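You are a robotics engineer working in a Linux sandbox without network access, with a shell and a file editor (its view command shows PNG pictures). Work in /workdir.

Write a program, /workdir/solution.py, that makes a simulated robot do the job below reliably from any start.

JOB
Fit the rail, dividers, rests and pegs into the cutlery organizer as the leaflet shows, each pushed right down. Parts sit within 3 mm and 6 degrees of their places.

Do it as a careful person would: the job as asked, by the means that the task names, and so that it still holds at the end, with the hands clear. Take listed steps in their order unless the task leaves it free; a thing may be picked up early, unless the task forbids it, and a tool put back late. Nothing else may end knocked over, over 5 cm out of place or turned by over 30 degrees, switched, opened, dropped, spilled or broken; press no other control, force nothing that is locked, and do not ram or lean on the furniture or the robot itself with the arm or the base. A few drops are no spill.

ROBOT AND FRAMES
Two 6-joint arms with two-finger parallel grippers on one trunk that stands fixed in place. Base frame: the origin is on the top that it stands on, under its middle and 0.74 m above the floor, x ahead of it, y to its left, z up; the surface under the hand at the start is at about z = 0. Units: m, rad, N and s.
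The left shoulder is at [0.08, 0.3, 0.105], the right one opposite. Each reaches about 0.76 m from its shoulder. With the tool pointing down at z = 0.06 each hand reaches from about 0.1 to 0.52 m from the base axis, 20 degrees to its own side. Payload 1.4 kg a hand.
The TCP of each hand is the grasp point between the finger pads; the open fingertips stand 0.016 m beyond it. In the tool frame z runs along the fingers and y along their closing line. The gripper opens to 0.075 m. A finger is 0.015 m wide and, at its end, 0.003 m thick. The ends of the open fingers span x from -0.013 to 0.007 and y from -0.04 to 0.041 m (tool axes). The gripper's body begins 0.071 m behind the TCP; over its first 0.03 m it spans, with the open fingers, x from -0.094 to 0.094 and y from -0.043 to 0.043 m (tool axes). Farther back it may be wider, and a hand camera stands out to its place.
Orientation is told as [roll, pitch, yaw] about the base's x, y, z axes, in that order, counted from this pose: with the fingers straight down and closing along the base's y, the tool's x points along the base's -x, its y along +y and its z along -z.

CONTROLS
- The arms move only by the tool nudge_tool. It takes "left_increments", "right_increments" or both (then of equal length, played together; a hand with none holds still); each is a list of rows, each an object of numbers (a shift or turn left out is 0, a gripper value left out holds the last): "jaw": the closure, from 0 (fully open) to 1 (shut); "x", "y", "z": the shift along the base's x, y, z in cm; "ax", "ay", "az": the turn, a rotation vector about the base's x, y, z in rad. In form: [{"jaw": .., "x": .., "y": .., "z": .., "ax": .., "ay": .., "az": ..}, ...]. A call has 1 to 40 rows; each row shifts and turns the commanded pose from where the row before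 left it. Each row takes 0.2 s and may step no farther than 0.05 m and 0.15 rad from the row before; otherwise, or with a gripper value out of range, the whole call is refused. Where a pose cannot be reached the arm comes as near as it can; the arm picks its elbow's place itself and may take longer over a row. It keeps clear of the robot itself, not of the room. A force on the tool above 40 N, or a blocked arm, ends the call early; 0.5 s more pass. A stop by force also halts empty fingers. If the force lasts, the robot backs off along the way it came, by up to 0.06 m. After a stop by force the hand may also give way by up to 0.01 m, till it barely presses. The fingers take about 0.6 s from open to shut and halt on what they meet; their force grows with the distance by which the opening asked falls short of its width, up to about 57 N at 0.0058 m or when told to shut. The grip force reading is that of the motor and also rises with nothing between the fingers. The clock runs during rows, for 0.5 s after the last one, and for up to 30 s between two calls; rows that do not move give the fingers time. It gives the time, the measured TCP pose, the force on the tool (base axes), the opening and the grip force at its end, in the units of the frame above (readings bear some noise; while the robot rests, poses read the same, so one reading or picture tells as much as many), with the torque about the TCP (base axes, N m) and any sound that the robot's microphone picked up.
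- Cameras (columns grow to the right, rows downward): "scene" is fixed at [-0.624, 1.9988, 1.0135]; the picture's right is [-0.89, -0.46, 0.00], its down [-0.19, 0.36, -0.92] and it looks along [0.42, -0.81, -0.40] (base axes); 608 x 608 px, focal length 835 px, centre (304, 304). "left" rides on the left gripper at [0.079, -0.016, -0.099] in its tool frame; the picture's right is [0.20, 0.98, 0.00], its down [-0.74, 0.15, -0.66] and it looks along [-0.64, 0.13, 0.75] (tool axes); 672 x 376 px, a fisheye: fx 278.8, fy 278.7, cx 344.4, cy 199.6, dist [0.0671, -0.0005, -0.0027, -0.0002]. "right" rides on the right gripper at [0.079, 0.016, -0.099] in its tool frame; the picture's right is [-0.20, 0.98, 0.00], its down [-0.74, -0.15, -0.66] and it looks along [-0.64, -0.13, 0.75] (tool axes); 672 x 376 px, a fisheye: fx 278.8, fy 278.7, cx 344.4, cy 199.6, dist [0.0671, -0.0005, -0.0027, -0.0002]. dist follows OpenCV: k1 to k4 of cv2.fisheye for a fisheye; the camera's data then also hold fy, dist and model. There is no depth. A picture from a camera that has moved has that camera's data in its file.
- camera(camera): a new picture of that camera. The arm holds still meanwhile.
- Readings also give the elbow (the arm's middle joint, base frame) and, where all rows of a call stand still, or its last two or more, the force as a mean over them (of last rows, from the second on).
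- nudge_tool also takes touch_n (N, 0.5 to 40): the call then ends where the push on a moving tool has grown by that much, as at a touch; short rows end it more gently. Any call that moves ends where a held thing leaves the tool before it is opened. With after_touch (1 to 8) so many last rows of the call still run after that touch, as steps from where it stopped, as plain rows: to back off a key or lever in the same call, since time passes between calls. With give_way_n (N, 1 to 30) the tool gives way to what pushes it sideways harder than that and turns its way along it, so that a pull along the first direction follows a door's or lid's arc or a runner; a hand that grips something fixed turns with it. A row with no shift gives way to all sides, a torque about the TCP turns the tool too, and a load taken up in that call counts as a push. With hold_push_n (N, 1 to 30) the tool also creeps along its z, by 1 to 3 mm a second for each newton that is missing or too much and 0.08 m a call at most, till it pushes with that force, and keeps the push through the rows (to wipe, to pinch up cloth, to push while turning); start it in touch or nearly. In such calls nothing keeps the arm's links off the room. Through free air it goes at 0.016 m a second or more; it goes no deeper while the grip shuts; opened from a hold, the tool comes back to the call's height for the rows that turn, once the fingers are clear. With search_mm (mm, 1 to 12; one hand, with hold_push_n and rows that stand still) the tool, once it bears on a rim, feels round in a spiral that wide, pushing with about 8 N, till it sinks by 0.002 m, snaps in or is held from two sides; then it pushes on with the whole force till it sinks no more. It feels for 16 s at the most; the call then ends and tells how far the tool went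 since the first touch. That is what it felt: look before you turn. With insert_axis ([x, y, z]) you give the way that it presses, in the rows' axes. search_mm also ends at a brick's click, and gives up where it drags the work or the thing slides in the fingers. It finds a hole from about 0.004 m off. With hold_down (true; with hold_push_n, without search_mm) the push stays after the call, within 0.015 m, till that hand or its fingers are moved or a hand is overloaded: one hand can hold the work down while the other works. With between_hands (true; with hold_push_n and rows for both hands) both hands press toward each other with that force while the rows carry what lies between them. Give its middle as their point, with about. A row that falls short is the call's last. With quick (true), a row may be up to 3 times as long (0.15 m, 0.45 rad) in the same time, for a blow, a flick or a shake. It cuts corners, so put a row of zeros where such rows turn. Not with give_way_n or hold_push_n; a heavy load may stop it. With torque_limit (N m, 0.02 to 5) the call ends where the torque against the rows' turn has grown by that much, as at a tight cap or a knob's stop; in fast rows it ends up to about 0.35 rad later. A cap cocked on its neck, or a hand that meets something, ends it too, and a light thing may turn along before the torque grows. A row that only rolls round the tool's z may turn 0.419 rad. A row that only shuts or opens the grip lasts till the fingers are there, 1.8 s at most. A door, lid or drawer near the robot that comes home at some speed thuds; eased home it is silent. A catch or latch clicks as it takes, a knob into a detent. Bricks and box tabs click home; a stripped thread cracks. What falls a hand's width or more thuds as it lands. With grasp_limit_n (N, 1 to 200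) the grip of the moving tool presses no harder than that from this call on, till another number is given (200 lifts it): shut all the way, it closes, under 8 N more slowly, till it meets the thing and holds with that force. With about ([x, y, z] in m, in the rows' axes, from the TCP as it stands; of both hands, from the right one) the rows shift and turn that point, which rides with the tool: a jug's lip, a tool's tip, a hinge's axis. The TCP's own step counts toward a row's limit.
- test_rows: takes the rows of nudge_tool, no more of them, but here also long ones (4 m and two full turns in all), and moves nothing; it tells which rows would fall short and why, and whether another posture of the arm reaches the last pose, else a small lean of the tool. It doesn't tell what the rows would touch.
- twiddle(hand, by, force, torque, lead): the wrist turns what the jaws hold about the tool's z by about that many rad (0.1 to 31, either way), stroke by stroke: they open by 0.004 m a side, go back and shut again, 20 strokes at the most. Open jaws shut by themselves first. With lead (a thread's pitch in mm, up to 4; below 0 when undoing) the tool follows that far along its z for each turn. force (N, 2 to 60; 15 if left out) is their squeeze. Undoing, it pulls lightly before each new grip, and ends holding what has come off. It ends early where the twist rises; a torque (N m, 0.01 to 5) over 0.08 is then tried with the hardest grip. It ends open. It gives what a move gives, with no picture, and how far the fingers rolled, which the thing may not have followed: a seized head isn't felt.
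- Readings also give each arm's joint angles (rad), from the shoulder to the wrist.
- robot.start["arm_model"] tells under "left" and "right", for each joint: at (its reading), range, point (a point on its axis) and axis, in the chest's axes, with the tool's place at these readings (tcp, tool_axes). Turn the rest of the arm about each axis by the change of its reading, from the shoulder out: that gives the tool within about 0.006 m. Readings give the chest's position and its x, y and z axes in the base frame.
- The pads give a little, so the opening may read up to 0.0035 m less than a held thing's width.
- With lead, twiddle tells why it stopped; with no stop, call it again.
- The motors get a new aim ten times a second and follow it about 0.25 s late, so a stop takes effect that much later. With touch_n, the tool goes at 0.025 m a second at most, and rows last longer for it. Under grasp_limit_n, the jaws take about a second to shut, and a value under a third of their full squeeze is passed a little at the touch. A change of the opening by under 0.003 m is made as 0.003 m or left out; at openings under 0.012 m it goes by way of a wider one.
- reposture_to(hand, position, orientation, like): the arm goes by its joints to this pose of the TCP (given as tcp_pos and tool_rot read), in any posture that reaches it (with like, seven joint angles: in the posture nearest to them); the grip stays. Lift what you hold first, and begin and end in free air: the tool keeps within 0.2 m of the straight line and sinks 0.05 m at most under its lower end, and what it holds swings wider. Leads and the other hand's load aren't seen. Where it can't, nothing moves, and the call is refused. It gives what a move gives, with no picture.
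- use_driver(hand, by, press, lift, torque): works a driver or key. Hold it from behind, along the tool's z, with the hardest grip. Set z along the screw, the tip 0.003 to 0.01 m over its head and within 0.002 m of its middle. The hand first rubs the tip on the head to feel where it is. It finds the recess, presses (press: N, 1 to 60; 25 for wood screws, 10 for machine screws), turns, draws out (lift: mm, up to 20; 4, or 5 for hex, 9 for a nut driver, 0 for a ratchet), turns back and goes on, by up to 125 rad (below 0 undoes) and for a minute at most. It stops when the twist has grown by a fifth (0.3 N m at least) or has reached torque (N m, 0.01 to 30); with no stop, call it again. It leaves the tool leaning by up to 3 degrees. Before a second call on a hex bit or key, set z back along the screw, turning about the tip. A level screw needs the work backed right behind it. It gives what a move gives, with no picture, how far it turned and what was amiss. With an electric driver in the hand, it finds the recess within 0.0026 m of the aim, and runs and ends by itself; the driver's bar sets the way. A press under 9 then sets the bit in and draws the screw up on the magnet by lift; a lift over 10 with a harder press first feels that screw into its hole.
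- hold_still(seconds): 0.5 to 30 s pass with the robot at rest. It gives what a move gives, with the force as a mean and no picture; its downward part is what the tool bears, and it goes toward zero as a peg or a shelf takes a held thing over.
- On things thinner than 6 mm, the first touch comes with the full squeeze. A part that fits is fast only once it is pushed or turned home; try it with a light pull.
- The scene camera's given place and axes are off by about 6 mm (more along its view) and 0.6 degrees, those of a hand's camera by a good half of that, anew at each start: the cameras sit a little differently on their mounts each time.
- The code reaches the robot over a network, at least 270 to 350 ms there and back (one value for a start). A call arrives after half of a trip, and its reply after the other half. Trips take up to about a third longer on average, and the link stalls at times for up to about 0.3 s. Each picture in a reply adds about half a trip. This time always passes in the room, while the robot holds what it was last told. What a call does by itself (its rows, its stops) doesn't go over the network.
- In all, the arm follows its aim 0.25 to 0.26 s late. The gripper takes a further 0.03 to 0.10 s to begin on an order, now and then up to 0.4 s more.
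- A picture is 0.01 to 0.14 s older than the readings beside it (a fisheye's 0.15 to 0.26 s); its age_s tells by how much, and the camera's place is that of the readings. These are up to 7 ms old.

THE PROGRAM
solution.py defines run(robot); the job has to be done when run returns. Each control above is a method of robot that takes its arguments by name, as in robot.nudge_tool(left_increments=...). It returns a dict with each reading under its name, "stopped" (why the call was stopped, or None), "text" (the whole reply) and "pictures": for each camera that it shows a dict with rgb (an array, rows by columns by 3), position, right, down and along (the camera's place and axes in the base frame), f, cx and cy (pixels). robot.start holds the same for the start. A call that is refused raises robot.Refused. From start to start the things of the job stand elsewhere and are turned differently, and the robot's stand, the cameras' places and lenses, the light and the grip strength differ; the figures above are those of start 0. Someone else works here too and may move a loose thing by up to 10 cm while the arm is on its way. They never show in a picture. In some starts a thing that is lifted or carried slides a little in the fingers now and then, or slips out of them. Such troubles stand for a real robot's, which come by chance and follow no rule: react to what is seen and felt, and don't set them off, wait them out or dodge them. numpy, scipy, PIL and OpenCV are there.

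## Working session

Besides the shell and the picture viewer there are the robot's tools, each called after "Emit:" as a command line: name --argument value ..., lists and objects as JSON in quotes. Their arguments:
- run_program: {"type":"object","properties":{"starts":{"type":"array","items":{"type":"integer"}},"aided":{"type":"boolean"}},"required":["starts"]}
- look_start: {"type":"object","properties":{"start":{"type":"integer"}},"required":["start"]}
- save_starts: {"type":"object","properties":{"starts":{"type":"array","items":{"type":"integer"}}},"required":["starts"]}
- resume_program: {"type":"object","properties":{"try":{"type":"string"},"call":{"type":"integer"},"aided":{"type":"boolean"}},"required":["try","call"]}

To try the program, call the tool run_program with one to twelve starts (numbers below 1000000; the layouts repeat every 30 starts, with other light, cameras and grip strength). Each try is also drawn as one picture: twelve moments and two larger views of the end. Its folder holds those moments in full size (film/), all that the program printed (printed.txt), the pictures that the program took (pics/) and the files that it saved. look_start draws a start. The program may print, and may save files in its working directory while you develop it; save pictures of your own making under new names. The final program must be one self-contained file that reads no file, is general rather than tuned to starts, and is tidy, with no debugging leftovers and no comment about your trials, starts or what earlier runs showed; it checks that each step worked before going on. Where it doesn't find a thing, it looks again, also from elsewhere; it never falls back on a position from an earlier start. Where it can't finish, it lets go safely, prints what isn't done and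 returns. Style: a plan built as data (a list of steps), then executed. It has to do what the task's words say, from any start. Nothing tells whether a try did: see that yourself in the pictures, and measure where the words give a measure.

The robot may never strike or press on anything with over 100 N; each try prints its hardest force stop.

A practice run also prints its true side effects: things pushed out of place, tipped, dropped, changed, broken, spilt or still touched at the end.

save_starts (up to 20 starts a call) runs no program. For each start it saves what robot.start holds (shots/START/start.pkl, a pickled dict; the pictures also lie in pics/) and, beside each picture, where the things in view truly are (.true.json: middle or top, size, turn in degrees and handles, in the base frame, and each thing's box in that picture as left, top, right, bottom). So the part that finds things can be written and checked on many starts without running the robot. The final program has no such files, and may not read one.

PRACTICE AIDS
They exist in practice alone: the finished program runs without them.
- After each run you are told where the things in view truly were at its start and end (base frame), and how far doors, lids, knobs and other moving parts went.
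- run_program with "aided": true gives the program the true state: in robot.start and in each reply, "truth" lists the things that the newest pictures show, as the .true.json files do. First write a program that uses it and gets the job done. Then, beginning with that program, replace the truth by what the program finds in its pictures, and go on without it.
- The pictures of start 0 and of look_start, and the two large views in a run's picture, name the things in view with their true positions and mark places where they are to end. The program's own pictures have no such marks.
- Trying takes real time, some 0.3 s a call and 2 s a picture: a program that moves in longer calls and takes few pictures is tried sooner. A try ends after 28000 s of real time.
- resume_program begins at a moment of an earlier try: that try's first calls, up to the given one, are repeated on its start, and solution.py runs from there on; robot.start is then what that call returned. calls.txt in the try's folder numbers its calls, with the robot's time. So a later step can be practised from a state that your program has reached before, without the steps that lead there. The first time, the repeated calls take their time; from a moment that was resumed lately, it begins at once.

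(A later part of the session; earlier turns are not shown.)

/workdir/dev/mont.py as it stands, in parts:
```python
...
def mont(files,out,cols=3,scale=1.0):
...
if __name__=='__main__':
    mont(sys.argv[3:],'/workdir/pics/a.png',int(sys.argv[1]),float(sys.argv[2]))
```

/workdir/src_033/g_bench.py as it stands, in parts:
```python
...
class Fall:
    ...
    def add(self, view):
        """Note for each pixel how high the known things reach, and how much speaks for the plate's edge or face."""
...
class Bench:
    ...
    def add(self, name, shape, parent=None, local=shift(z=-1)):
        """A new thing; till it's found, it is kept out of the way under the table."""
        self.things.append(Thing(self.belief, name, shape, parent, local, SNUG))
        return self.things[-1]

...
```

View /workdir/runs/033_start102/film.png

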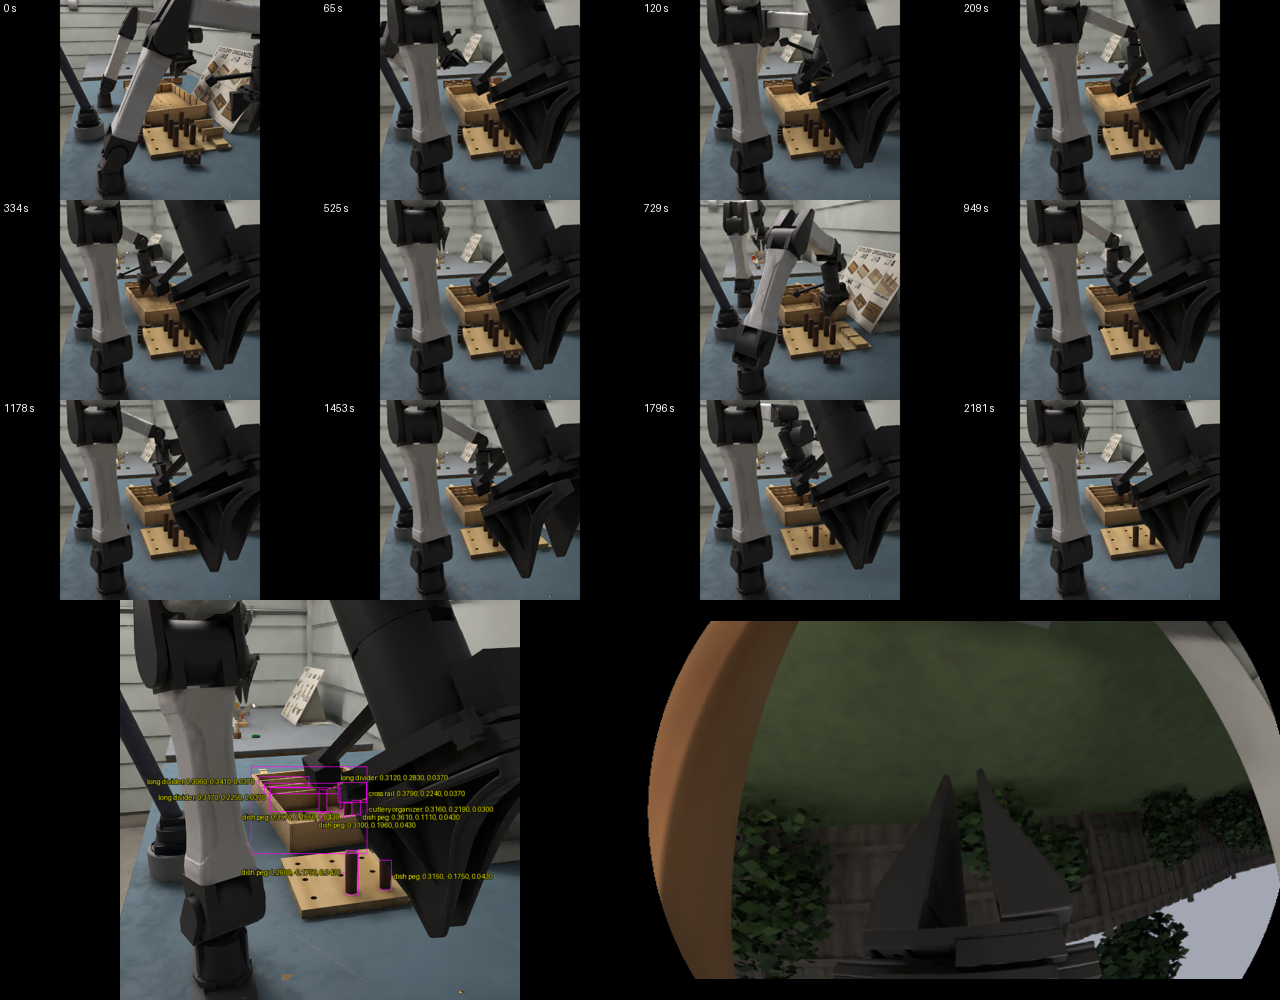

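```bash
cd /workdir; ls runs/033_start102/pics/*.png | awk -F/ '{print $NF}' | tail -75 | tr '\n' ' '; cat dev/mont.py; tail -5 runs/033_start102/calls.txt; grep -n -i -E "sound|thud|stopp" runs/033_start102/calls.txt | head
cat > dev/raw.py <<'E'
from lib import *
import re
run,lo,hi,k=sys.argv[1],int(sys.argv[2]),int(sys.argv[3]),float(sys.argv[4])
F=sorted(glob.glob('/workdir/runs/%s_start%s/pics/*.png'%tuple(run.split('_'))),key=lambda f:int(os.path.basename(f).split('_')[0]))
F=[f for f in F if lo<=int(os.path.basename(f).split('_')[0])<=hi]
ims=[]
for f in F:
    im=cv2.resize((255*(cv2.imread(f)/255.)**0.7).astype(np.uint8),None,fx=k,fy=k,interpolation=cv2.INTER_AREA); cv2.putText(im,os.path.basename(f)[:-4],(5,15),0,0.5,(0,255,255),1); ims.append(im)
mont(ims,'/workdir/pics/a.png',int(os.environ.get('COLS',4)))
E
cd dev; python3 raw.py 033_102 615 720 0.6
```

```text
585_left.png 590_left.png 592_left.png 602_left.png 606_left.png 608_left.png 611_left.png 613_left.png 615_left.png 618_left.png 627_left.png 632_left.png 634_left.png 638_left.png 640_left.png 642_left.png 644_left.png 646_left.png 657_left.png 661_left.png 664_left.png 669_left.png 671_left.png 673_left.png 676_left.png 682_left.png 684_left.png 694_left.png 698_left.png 702_right.png 707_right.png 709_right.png 714_right.png 717_left.png 719_left.png 722_right.png 727_left.png 729_left.png 733_right.png 737_left.png 739_left.png 743_right.png 745_right.png 747_right.png 749_right.png 753_left.png 755_left.png 758_right.png 761_left.png 763_left.png 765_left.png 767_left.png 769_left.png 772_right.png 774_right.png 776_right.png 778_right.png 781_right.png 783_right.png 787_left.png 789_left.png 793_right.png 795_right.png 799_left.png 801_left.png 803_left.png 805_left.png 808_left.png 811_right.png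 813_right.png 815_right.png 817_right.png 821_left.png 823_left.png 825_left.png import cv2,numpy as np,sys,glob
def mont(files,out,cols=3,scale=1.0):
    ims=[cv2.imread(f) if isinstance(f,str) else f for f in files]
    for f,i in zip(files,ims):
        if isinstance(f,str): cv2.putText(i,f.split('/')[-1][:-4],(5,15),0,0.5,(0,255,255),1)
    h=max(i.shape[0] for i in ims); w=max(i.shape[1] for i in ims)
    ims=[cv2.copyMakeBorder(i,0,h-i.shape[0],0,w-i.shape[1],0) for i in ims]
    while len(ims)%cols: ims.append(np.zeros_like(ims[0]))
    m=np.vstack([np.hstack(ims[i:i+cols]) for i in range(0,len(ims),cols)])
    if scale!=1: m=cv2.resize(m,None,fx=scale,fy=scale,interpolation=cv2.INTER_CUBIC if scale>1 else cv2.INTER_AREA)
    cv2.imwrite(out,m)
if __name__=='__main__':
    mont(sys.argv[3:],'/workdir/pics/a.png',int(sys.argv[1]),float(sys.argv[2]))
758 2166.8 s nudge_tool
759 2167.2 s camera
760 2176.6 s nudge_tool
761 2179.1 s nudge_tool
762 2180.5 s nudge_tool
```

View /workdir/pics/a.png

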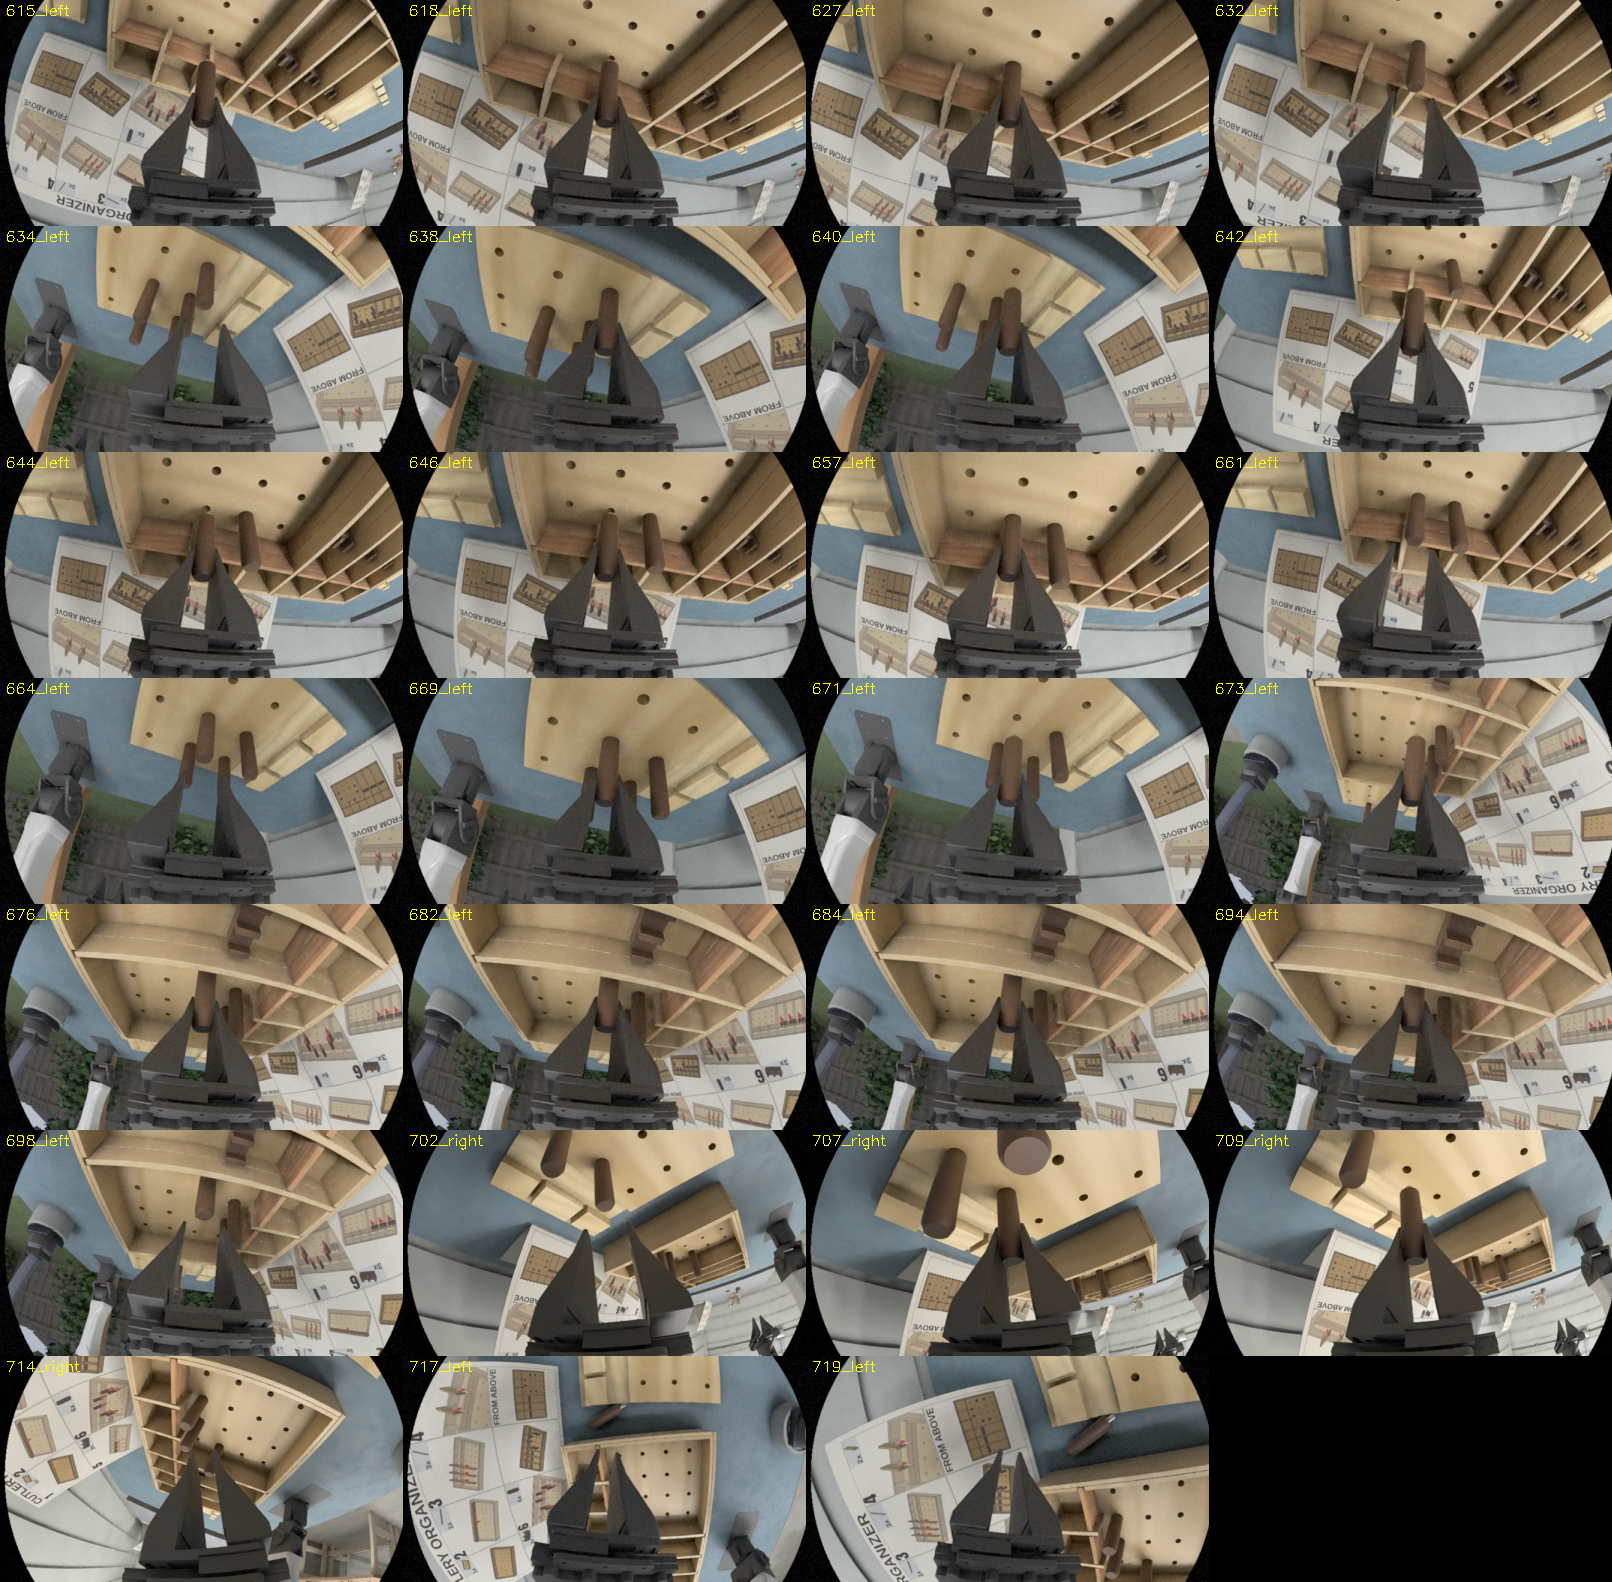

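```bash
cd /workdir/dev; COLS=5 python3 raw.py 033_102 720 790 0.5; cp ../pics/a.png ../pics/b.png; COLS=5 python3 raw.py 033_108 670 760 0.5; cat p1.py p3.py
```

```text
from lib import *
def truth(s):
    T={}
    for f in glob.glob(f'/workdir/shots/{s}/pics/*.true.json'):
        for t in json.load(open(f))['things']: T[t['name'],tuple(t['centre'])]=t
    return list(T.values())
def setup(s):
    class R: start=pickle.load(open(f'/workdir/shots/{s}/start.pkl','rb'))
    job=Job(R); b=job.bench; T=truth(s)
    by=lambda n:[t for t in T if t['name']==n]
    t=by('cutlery organizer')[0]; b.tray.put(None,flat(*t['centre'][:2],t['yaw']*DEG),SNUG)
    r=by('cross rail')[0]; b.rack.put(None,flat(r['centre'][0]-0.055,r['centre'][1]-0.06,0),SNUG)
    sd=by('short divider'); b.board.put(None,flat(sd[0]['centre'][0]-0.088,np.mean([u['centre'][1] for u in sd]),0),SNUG)
    b.middle=(b.rack.frame[1,3]+b.board.frame[1,3])/2
    front = max(carry(f.frame, f.shape.corners)[:, 0].max() for f in (b.tray,b.rack,b.board)) + 0.015
    b.room.fences = [(SURROUNDINGS, shift(y=b.middle)),(LEAFLET, shift(front, b.tray.frame[1, 3]) @ turn(y=LEAFLET_LEAN))]
    for u in by('cutlery rest'):
        k=1 if u['tilt']>60 else 2 if u['tilt']>10 else 0
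        F=shift(z=0.0057*(k==0 and u['centre'][2]>0.023))@turn(z=u['yaw']*DEG)@ATTITUDES[REST][k]; c=carry(F,(0,0,0.01))
        b.add('rest',REST).put(None,shift(u['centre'][0]-c[0],u['centre'][1]-c[1])@F,SNUG)
    return job,T
def simulate(s):
    job,T=setup(s); b=job.bench; out=[]
    for st in PLAN:
        spare=[t for t in b.things if t.shape is st.shape and t not in job.fitted.values()]; txt=''
        for k in range(5 if spare else 0):
            try:
                leg=job.planner.plan(spare,job.seat(st)); p=leg.part; spare=[p]
                if not k: txt+='%.0f'%leg.cost
                p.put(leg.hand.tool,inverse(leg.grip.tool),SNUG); leg.hand.load=p
                pl=job.planner.destination(leg); leg.hand.load=None; p.put(pl.fixture,pl.local,SNUG); txt+=leg.hand.name[0]
                if st.shape in (RAIL,LONG_DIVIDER): txt+='%+.0f'%(leg.grip.tool[0,3]*1000*np.sign(leg.grip.tool[0,0]))
                if job.seat(st).holds(p): job.fitted[st]=p; break
            except Trouble as e: txt+='FAIL'; break
        out.append(txt)
    print(s,' '.join(out),'n%d'%len([t for t in b.things if t.shape is REST]),flush=True)
if __name__=='__main__':
    for s in sys.argv[1:]:
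        t0=time.time(); simulate(int(s))
from f5 import *
import p1
def state(run,i,s=0):
    L=load(run); e=L[i]; job,T=p1.setup(s); b=job.bench
    del b.things[15:]
    for n,f in e['things'][15:]: b.add('rest',REST)
    for t,(n,f) in zip(b.things,e['things']): t.put(None,f,SNUG)
    b.middle=(b.rack.frame[1,3]+b.board.frame[1,3])/2
    front = max(carry(f.frame, f.shape.corners)[:, 0].max() for f in (b.tray,b.rack,b.board)) + 0.015
    b.room.fences = [(SURROUNDINGS, shift(y=b.middle)),(LEAFLET, shift(front, b.tray.frame[1, 3]) @ turn(y=LEAFLET_LEAN))]
    return job
if __name__=='__main__':
  for run in sys.argv[1:]:
    F=load(run,'falls')[-2]; job=state(run,F['end']-1); b=job.bench; p=b.things[F['part']]; print(run,p.name,p.frame[:3,3],'tilt',math.acos(p.frame[2,2])/DEG)
    for h in b.hands:
        G=GRIPS[p.shape]+EDGE_GRIPS[p.shape]; T=np.array([p.frame@g.tool for g in G]); ok=(T[:,2,2]<-0.4)&(abs(T[:,2,1])<0.8)
        J=h.solve(T); sl=np.minimum(h.slack(J),h.slack(h.solve(shift(z=0.04)@T))); ok2=ok&(sl>0.025)
        print(h.name,len(G),ok.sum(),ok2.sum(),'best slack %.2f'%sl[ok].max())
        if ok2.any():
          for play in (7,4):
            W=np.array([g.width for g in G])[ok2]+2*play*MM; gap=b.room.gap(h,J[ok2],W,skip=[p]); k=gap.argmax(); print('  play',play,'gap %.1f'%(gap[k]*1000),np.array(G,object)[ok2][k][0][:3,3])
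            balls=h.balls(J[ok2][k],W[k],NO_BALLS)[0]
            for (sh,f),n in zip(b.room.solids([p]),['mast','b','b','sur','leaf']+[t.name for t in b.things if t is not p]):
                g=b.room.ball_gaps(balls,[(sh,f)])
                if g.min()<0.002: print('     ',n,'%.1f'%(g.min()*1000),carry(inverse(h.true_pose(J[ok2][k])),balls[g.argmin(),:3])*1000)
```

View /workdir/pics/b.png

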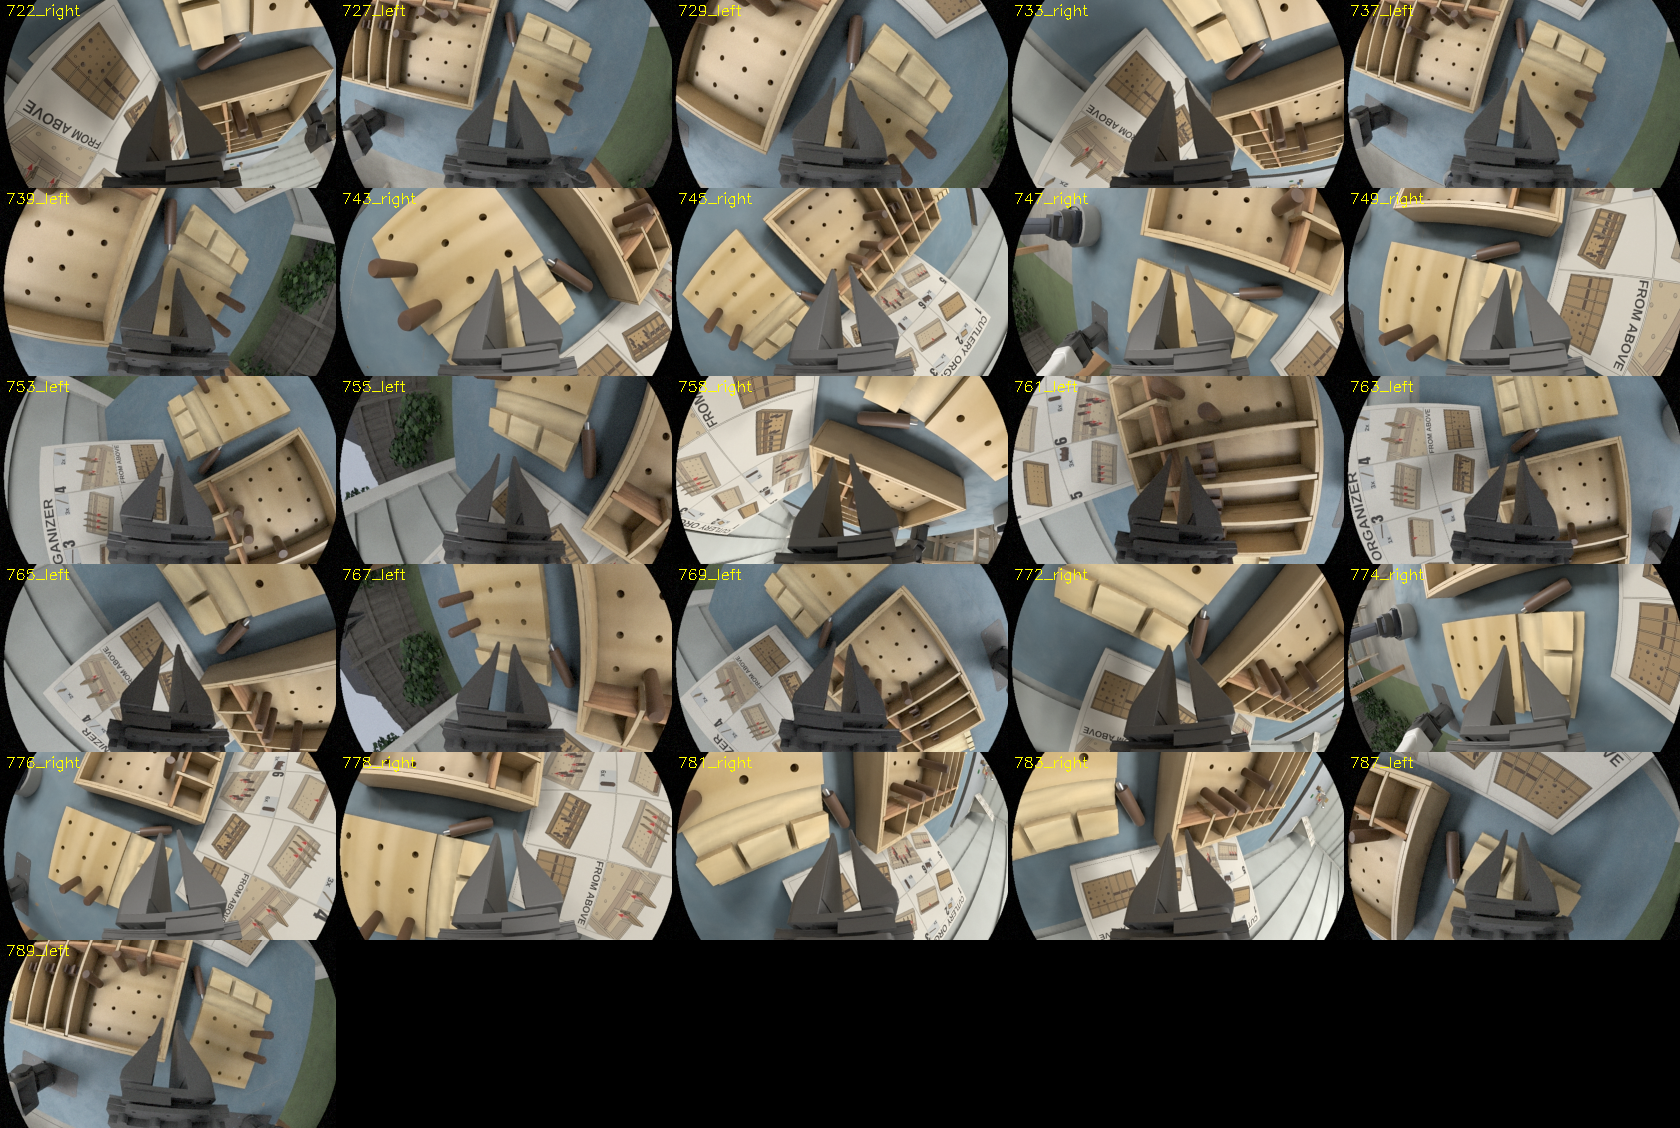

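View /workdir/pics/a.png

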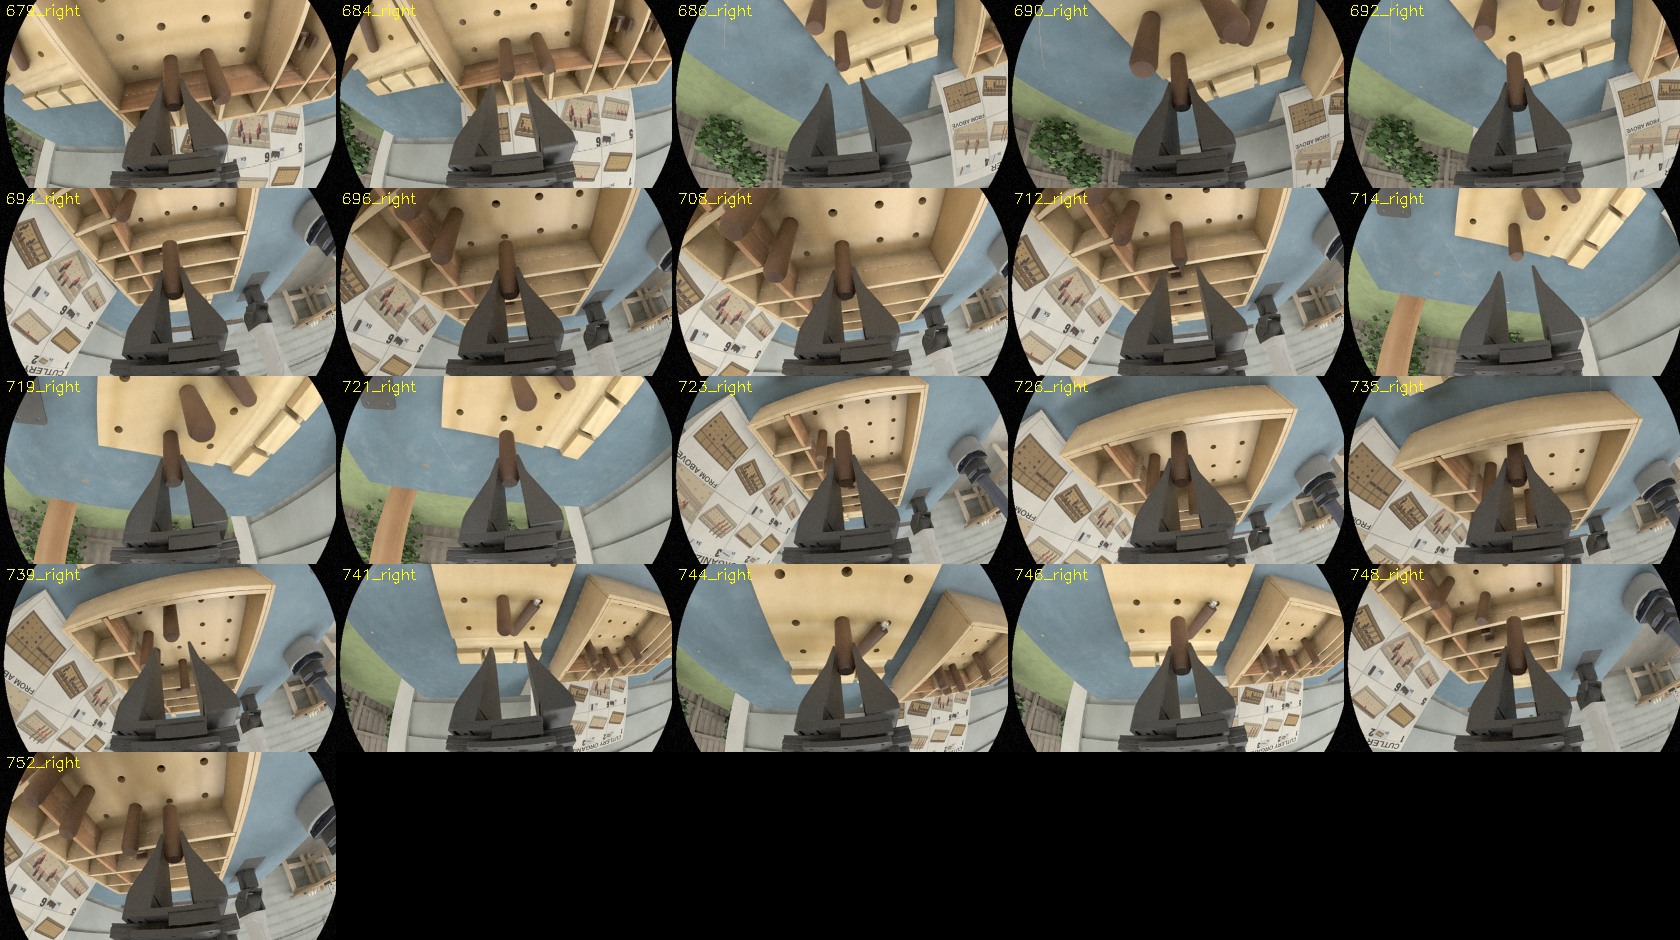

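```bash
cd /workdir; python3 - <<'E'
import glob,os
F=sorted(glob.glob('runs/033_start108/pics/*.png'),key=lambda f:int(os.path.basename(f).split('_')[0]))
F=[os.path.basename(f) for f in F if not os.path.basename(f).startswith('000')]
C=[l.split() for l in open('runs/033_start108/calls.txt') if 'camera' in l]
print(len(F),len(C))
for f,c in zip(F,C):
    if 685<int(f.split('_')[0])<745: print(f,c[0],c[1],end=' | ')
E
cat > solution.py <<'E'
import numpy as np
def run(robot):
    r=robot.camera(camera='scene'); r2=robot.camera(camera='right')
    seen=set()
    for t in r['truth']+r2['truth']:
        k=(t['name'],tuple(np.round(t['centre'],3)),t.get('tilt'))
        if 'peg' in t['name'] and k not in seen: seen.add(k); print(k)
    print(r['text'][:600])
E
```

```text
194 194
686_right.png 625 1688.7 | 690_right.png 629 1697.9 | 692_right.png 631 1703.7 | 694_right.png 633 1710.8 | 696_right.png 635 1720.3 | 708_right.png 647 1750.5 | 712_right.png 651 1757.8 | 714_right.png 653 1765.6 | 719_right.png 657 1775.2 | 721_right.png 659 1781.0 | 723_right.png 661 1789.7 | 726_right.png 664 1802.0 | 735_right.png 673 1824.1 | 739_right.png 677 1830.9 | 741_right.png 679 1836.0 | 744_right.png 682 1842.3 | 
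```

Emit:
resume_program --try "033_start108" --call 661 --aided true

```text
start 108: the program ran to its end; ended at 1791 s after 2 calls; force stops 0; side effects: org peg2 is still touched; picture: runs/036_start108/film.png
truly, at the start (base frame, m): cutlery organizer middle [0.325, 0.003, 0.03], turned -86.0 degrees; cross rail middle [0.36, 0.38, 0.028], turned 0.0 degrees; long divider middle [0.305, 0.34, 0.028], turned 0.0 degrees; long divider middle [0.305, 0.3, 0.028], turned 0.0 degrees; long divider middle [0.305, 0.26, 0.028], turned 0.0 degrees; short divider middle [0.393, -0.285, 0.028], turned 0.0 degrees; short divider middle [0.393, -0.355, 0.028], turned 0.0 degrees; dish peg middle [0.26, -0.265, 0.043], turned -90.0 degrees; dish peg middle [0.26, -0.32, 0.043], turned -90.0 degrees; dish peg middle [0.26, -0.375, 0.043], turned -90.0 degrees; dish peg middle [0.315, -0.265, 0.043], turned -90.0 degrees; dish peg middle [0.315, -0.32, 0.043], turned -90.0 degrees; dish peg middle [0.315, -0.375, 0.043], turned -90.0 degrees; cutlery rest middle [0.004, -0.121, 0.02], turned 80.0 degrees; cutlery rest middle [0.193, -0.48, 0.02], turned -177.0 degrees; leaflet middle [0.601, -0.016, 0.133], turned -90.0 degrees
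truly, at the end (base frame, m): cutlery organizer middle [0.325, 0.003, 0.03], turned -86.0 degrees; cross rail middle [0.387, 0.007, 0.037], turned -86.0 degrees; long divider middle [0.32, 0.066, 0.037], turned 4.0 degrees; long divider middle [0.324, 0.008, 0.037], turned 4.0 degrees; long divider middle [0.317, 0.124, 0.037], turned 4.0 degrees; short divider middle [0.416, -0.047, 0.037], turned 5.0 degrees; short divider middle [0.42, -0.109, 0.037], turned 4.0 degrees; dish peg middle [0.285, -0.286, 0.024], turned -114.0 degrees; dish peg middle [0.26, -0.32, 0.043], turned -90.0 degrees; dish peg middle [0.328, -0.154, 0.126], turned 63.0 degrees; dish peg middle [0.366, -0.062, 0.043], turned -56.0 degrees; dish peg middle [0.368, -0.105, 0.043], turned -72.0 degrees; dish peg middle [0.319, -0.021, 0.043], turned 18.0 degrees; cutlery rest middle [0.329, 0.096, 0.025], turned 93.0 degrees; cutlery rest middle [0.333, 0.038, 0.025], turned -86.0 degrees; cutlery rest middle [0.325, 0.156, 0.025], turned -86.0 degrees
('dish peg', (np.float64(0.285), np.float64(-0.286), np.float64(0.024)), 90)
('dish peg', (np.float64(0.26), np.float64(-0.32), np.float64(0.043)), 0)
('dish peg', (np.float64(0.328), np.float64(-0.154), np.float64(0.126)), 0)
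('dish peg', (np.float64(0.366), np.float64(-0.062), np.float64(0.043)), 0)
('dish peg', (np.float64(0.368), np.float64(-0.105), np.float64(0.043)), 0)
('dish peg', (np.float64(0.319), np.float64(-0.021), np.float64(0.043)), 0)
taken
```

```bash
cd /workdir/dev; COLS=2 python3 raw.py 033_108 714 723 1.1
```

```text
(no output)
```

View /workdir/pics/a.png

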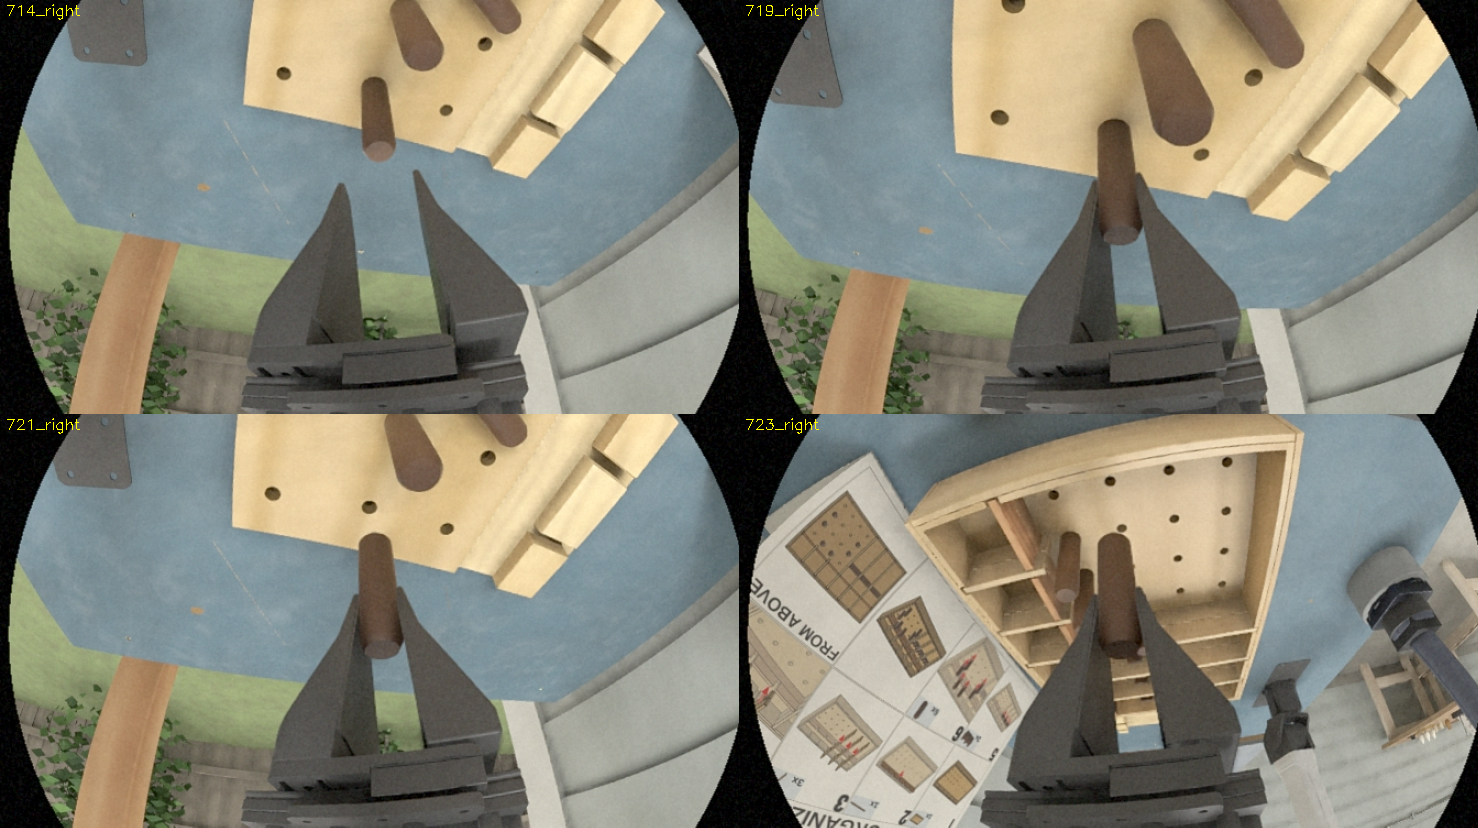

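```bash
cd /workdir; ls runs/033_start108 | head; sed -n 655,663p runs/033_start108/calls.txt; cat > solution.py <<'E'
import numpy as np
def run(robot):
    print(robot.start['text'][:1200])
    r=robot.test_rows(right_increments=[{'z':1.0},{'z':1.0}]); print(r.keys()); print(r['text'])
    r=robot.test_rows(right_increments=[{'z':3.0},{'x':-10.0,'y':5},{'x':-10.0,'y':5},{'x':-10.0,'y':5},{'z':5}]); print(r['text'])
E
```

```text
calls.txt
film
film.png
pics
printed.txt
solution.py
655 1773.1 s nudge_tool
656 1774.9 s nudge_tool
657 1775.2 s camera
658 1780.6 s nudge_tool
659 1781.0 s camera
660 1789.3 s nudge_tool
661 1789.7 s camera
662 1798.8 s nudge_tool
663 1801.5 s nudge_tool
```

Emit:
resume_program --try "033_start108" --call 660 --aided true

```text
start 108: the program ran to its end; ended at 1790 s after 2 calls; force stops 0; side effects: org peg2 is still touched; picture: runs/037_start108/film.png
truly, at the start (base frame, m): cutlery organizer middle [0.325, 0.003, 0.03], turned -86.0 degrees; cross rail middle [0.36, 0.38, 0.028], turned 0.0 degrees; long divider middle [0.305, 0.34, 0.028], turned 0.0 degrees; long divider middle [0.305, 0.3, 0.028], turned 0.0 degrees; long divider middle [0.305, 0.26, 0.028], turned 0.0 degrees; short divider middle [0.393, -0.285, 0.028], turned 0.0 degrees; short divider middle [0.393, -0.355, 0.028], turned 0.0 degrees; dish peg middle [0.26, -0.265, 0.043], turned -90.0 degrees; dish peg middle [0.26, -0.32, 0.043], turned -90.0 degrees; dish peg middle [0.26, -0.375, 0.043], turned -90.0 degrees; dish peg middle [0.315, -0.265, 0.043], turned -90.0 degrees; dish peg middle [0.315, -0.32, 0.043], turned -90.0 degrees; dish peg middle [0.315, -0.375, 0.043], turned -90.0 degrees; cutlery rest middle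 [0.004, -0.121, 0.02], turned 80.0 degrees; cutlery rest middle [0.193, -0.48, 0.02], turned -177.0 degrees; leaflet middle [0.601, -0.016, 0.133], turned -90.0 degrees
truly, at the end (base frame, m): cutlery organizer middle [0.325, 0.003, 0.03], turned -86.0 degrees; cross rail middle [0.387, 0.007, 0.037], turned -86.0 degrees; long divider middle [0.32, 0.066, 0.037], turned 4.0 degrees; long divider middle [0.324, 0.008, 0.037], turned 4.0 degrees; long divider middle [0.317, 0.124, 0.037], turned 4.0 degrees; short divider middle [0.416, -0.047, 0.037], turned 5.0 degrees; short divider middle [0.42, -0.109, 0.037], turned 4.0 degrees; dish peg middle [0.285, -0.286, 0.024], turned -114.0 degrees; dish peg middle [0.26, -0.32, 0.043], turned -90.0 degrees; dish peg middle [0.328, -0.154, 0.126], turned 63.0 degrees; dish peg middle [0.366, -0.062, 0.043], turned -56.0 degrees; dish peg middle [0.368, -0.105, 0.043], turned -72.0 degrees; dish peg middle [0.319, -0.021, 0.043], turned 18.0 degrees; cutlery rest middle [0.329, 0.096, 0.025], turned 93.0 degrees; cutlery rest middle [0.333, 0.038, 0.025], turned -86.0 degrees; cutlery rest middle [0.325, 0.156, 0.025], turned -86.0 degrees
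time: 1789.3
left_tcp_pos: [0.1837, 0.5745, 0.2341]
left_tool_rot: [0.0, -0.553, 1.141]
left_ft_force: [-0.2, -0.3, 0.9]
left_mean force: [0.0, 0.05, 0.17]
left_moment: [-0.01, -0.04, -0.01]
left_gripper_width: 0.0313
left_grasp_force: 0.0
left_joint angles: [-1.148, -0.157, 0.0, 1.578, 1.166, 1.567, -0.007]
left_elbow: [0.0511, 0.2811, 0.3659]
right_tcp_pos: [0.3332, -0.1571, 0.148]
right_tool_rot: [0.022, -0.166, 1.674]
right_ft_force: [2.6, 1.6, 1.9]
right_mean force: [3.27, 1.29, 1.55]
right_moment: [-0.03, 0.02, -0.03]
right_gripper_width: 0.0166
right_grasp_force: 55.8
right_joint angles: [0.524, 0.166, 0.0, 1.534, 1.393, 1.41, -1.147]
right_elbow: [0.1151, -0.268, 0.3649]
right joints allow a turn about the tool's z of: [3.316, -0.873]
chest position: [0.0, -0.0001, 0.105]
chest axes: [[1.0, 0.0, 0.0], [0.0, 1.0, 0.0], [0.0, 0.0, 1.0]]
dict_keys(['stopped', 'text', 'every row is in reach', 'truth', 'pictures'])
every row is in reach
right hand would fall short: row 5 (row 5: joint 4 at its end (1 is at the shoulder); short by 0.015 m and 0.0 rad; no clear posture reaches the last pose from here; it does with the tool turned by [0.157, 0.209, 0.035] rad about the base axes)
```

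```bash
cd /workdir; cat > solution.py <<'E'
import numpy as np
def pegs(robot):
    r=robot.camera(camera='scene')
    print(np.round(r['right_tcp_pos'],3) if 'right_tcp_pos' in r else '',[(np.round(t['centre'],3).tolist(),t.get('tilt')) for t in r['truth'] if 'peg' in t['name'] and t['centre'][1]<-0.2])
def run(robot):
    pegs(robot)
    robot.nudge_tool(right_increments=[{'z':1.0}]*9); pegs(robot)
    for k in range(4):
        robot.nudge_tool(right_increments=[{'x':0.2,'y':0.6,'az':0.08}]*9); pegs(robot)
E
```

```text
(no output)
```

Emit:
resume_program --try "033_start108" --call 659 --aided true

```text
start 108: the program ran to its end; ended at 1798 s after 11 calls; force stops 0; side effects: org peg2 is still touched; picture: runs/038_start108/film.png
truly, at the start (base frame, m): cutlery organizer middle [0.325, 0.003, 0.03], turned -86.0 degrees; cross rail middle [0.36, 0.38, 0.028], turned 0.0 degrees; long divider middle [0.305, 0.34, 0.028], turned 0.0 degrees; long divider middle [0.305, 0.3, 0.028], turned 0.0 degrees; long divider middle [0.305, 0.26, 0.028], turned 0.0 degrees; short divider middle [0.393, -0.285, 0.028], turned 0.0 degrees; short divider middle [0.393, -0.355, 0.028], turned 0.0 degrees; dish peg middle [0.26, -0.265, 0.043], turned -90.0 degrees; dish peg middle [0.26, -0.32, 0.043], turned -90.0 degrees; dish peg middle [0.26, -0.375, 0.043], turned -90.0 degrees; dish peg middle [0.315, -0.265, 0.043], turned -90.0 degrees; dish peg middle [0.315, -0.32, 0.043], turned -90.0 degrees; dish peg middle [0.315, -0.375, 0.043], turned -90.0 degrees; cutlery rest middle [0.004, -0.121, 0.02], turned 80.0 degrees; cutlery rest middle [0.193, -0.48, 0.02], turned -177.0 degrees; leaflet middle [0.601, -0.016, 0.133],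 turned -90.0 degrees
truly, at the end (base frame, m): cutlery organizer middle [0.325, 0.003, 0.03], turned -86.0 degrees; cross rail middle [0.387, 0.007, 0.037], turned -86.0 degrees; long divider middle [0.32, 0.066, 0.037], turned 4.0 degrees; long divider middle [0.324, 0.008, 0.037], turned 4.0 degrees; long divider middle [0.317, 0.124, 0.037], turned 4.0 degrees; short divider middle [0.416, -0.047, 0.037], turned 5.0 degrees; short divider middle [0.42, -0.109, 0.037], turned 4.0 degrees; dish peg middle [0.285, -0.286, 0.024], turned -114.0 degrees; dish peg middle [0.26, -0.32, 0.043], turned -90.0 degrees; dish peg middle [0.326, -0.151, 0.174], turned 74.0 degrees; dish peg middle [0.366, -0.062, 0.043], turned -56.0 degrees; dish peg middle [0.368, -0.105, 0.043], turned -72.0 degrees; dish peg middle [0.319, -0.021, 0.043], turned 18.0 degrees; cutlery rest middle [0.329, 0.096, 0.025], turned 93.0 degrees; cutlery rest middle [0.333, 0.038, 0.025], turned -86.0 degrees; cutlery rest middle [0.325, 0.156, 0.025], turned -86.0 degrees
 [([0.285, -0.286, 0.024], 90), ([0.26, -0.32, 0.043], 0), ([0.262, -0.375, 0.083], 0)]
 [([0.285, -0.286, 0.024], 90), ([0.26, -0.32, 0.043], 0), ([0.261, -0.375, 0.172], 0)]
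 [([0.285, -0.286, 0.024], 90), ([0.26, -0.32, 0.043], 0), ([0.275, -0.318, 0.173], 2)]
 [([0.285, -0.286, 0.024], 90), ([0.26, -0.32, 0.043], 0), ([0.29, -0.263, 0.173], 4)]
 [([0.285, -0.286, 0.024], 90), ([0.26, -0.32, 0.043], 0), ([0.309, -0.207, 0.174], 6)]
 [([0.285, -0.286, 0.024], 90), ([0.26, -0.32, 0.043], 0)]
```

```bash
cd /workdir/dev; COLS=6 python3 raw.py 033_108 520 692 0.42
```

```text
(no output)
```

View /workdir/pics/a.png

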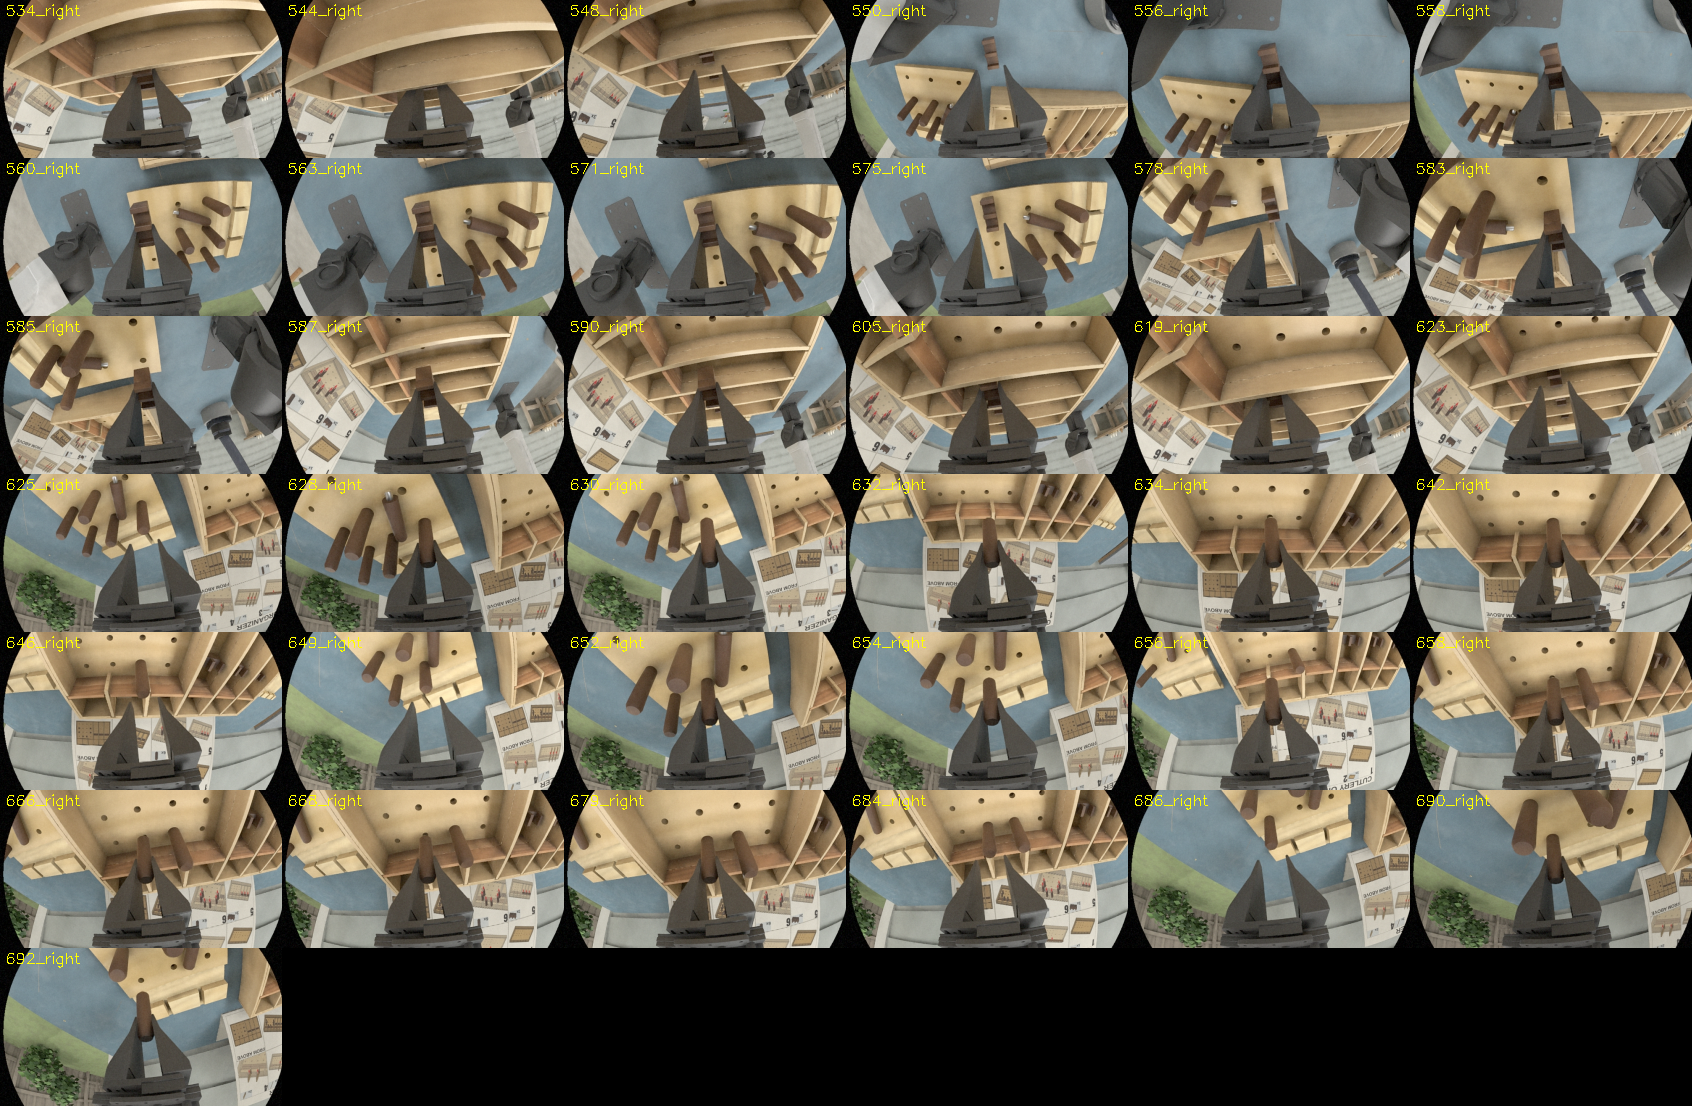

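```bash
cd /workdir/dev; COLS=6 python3 raw.py 033_108 290 533 0.42
```

```text
(no output)
```

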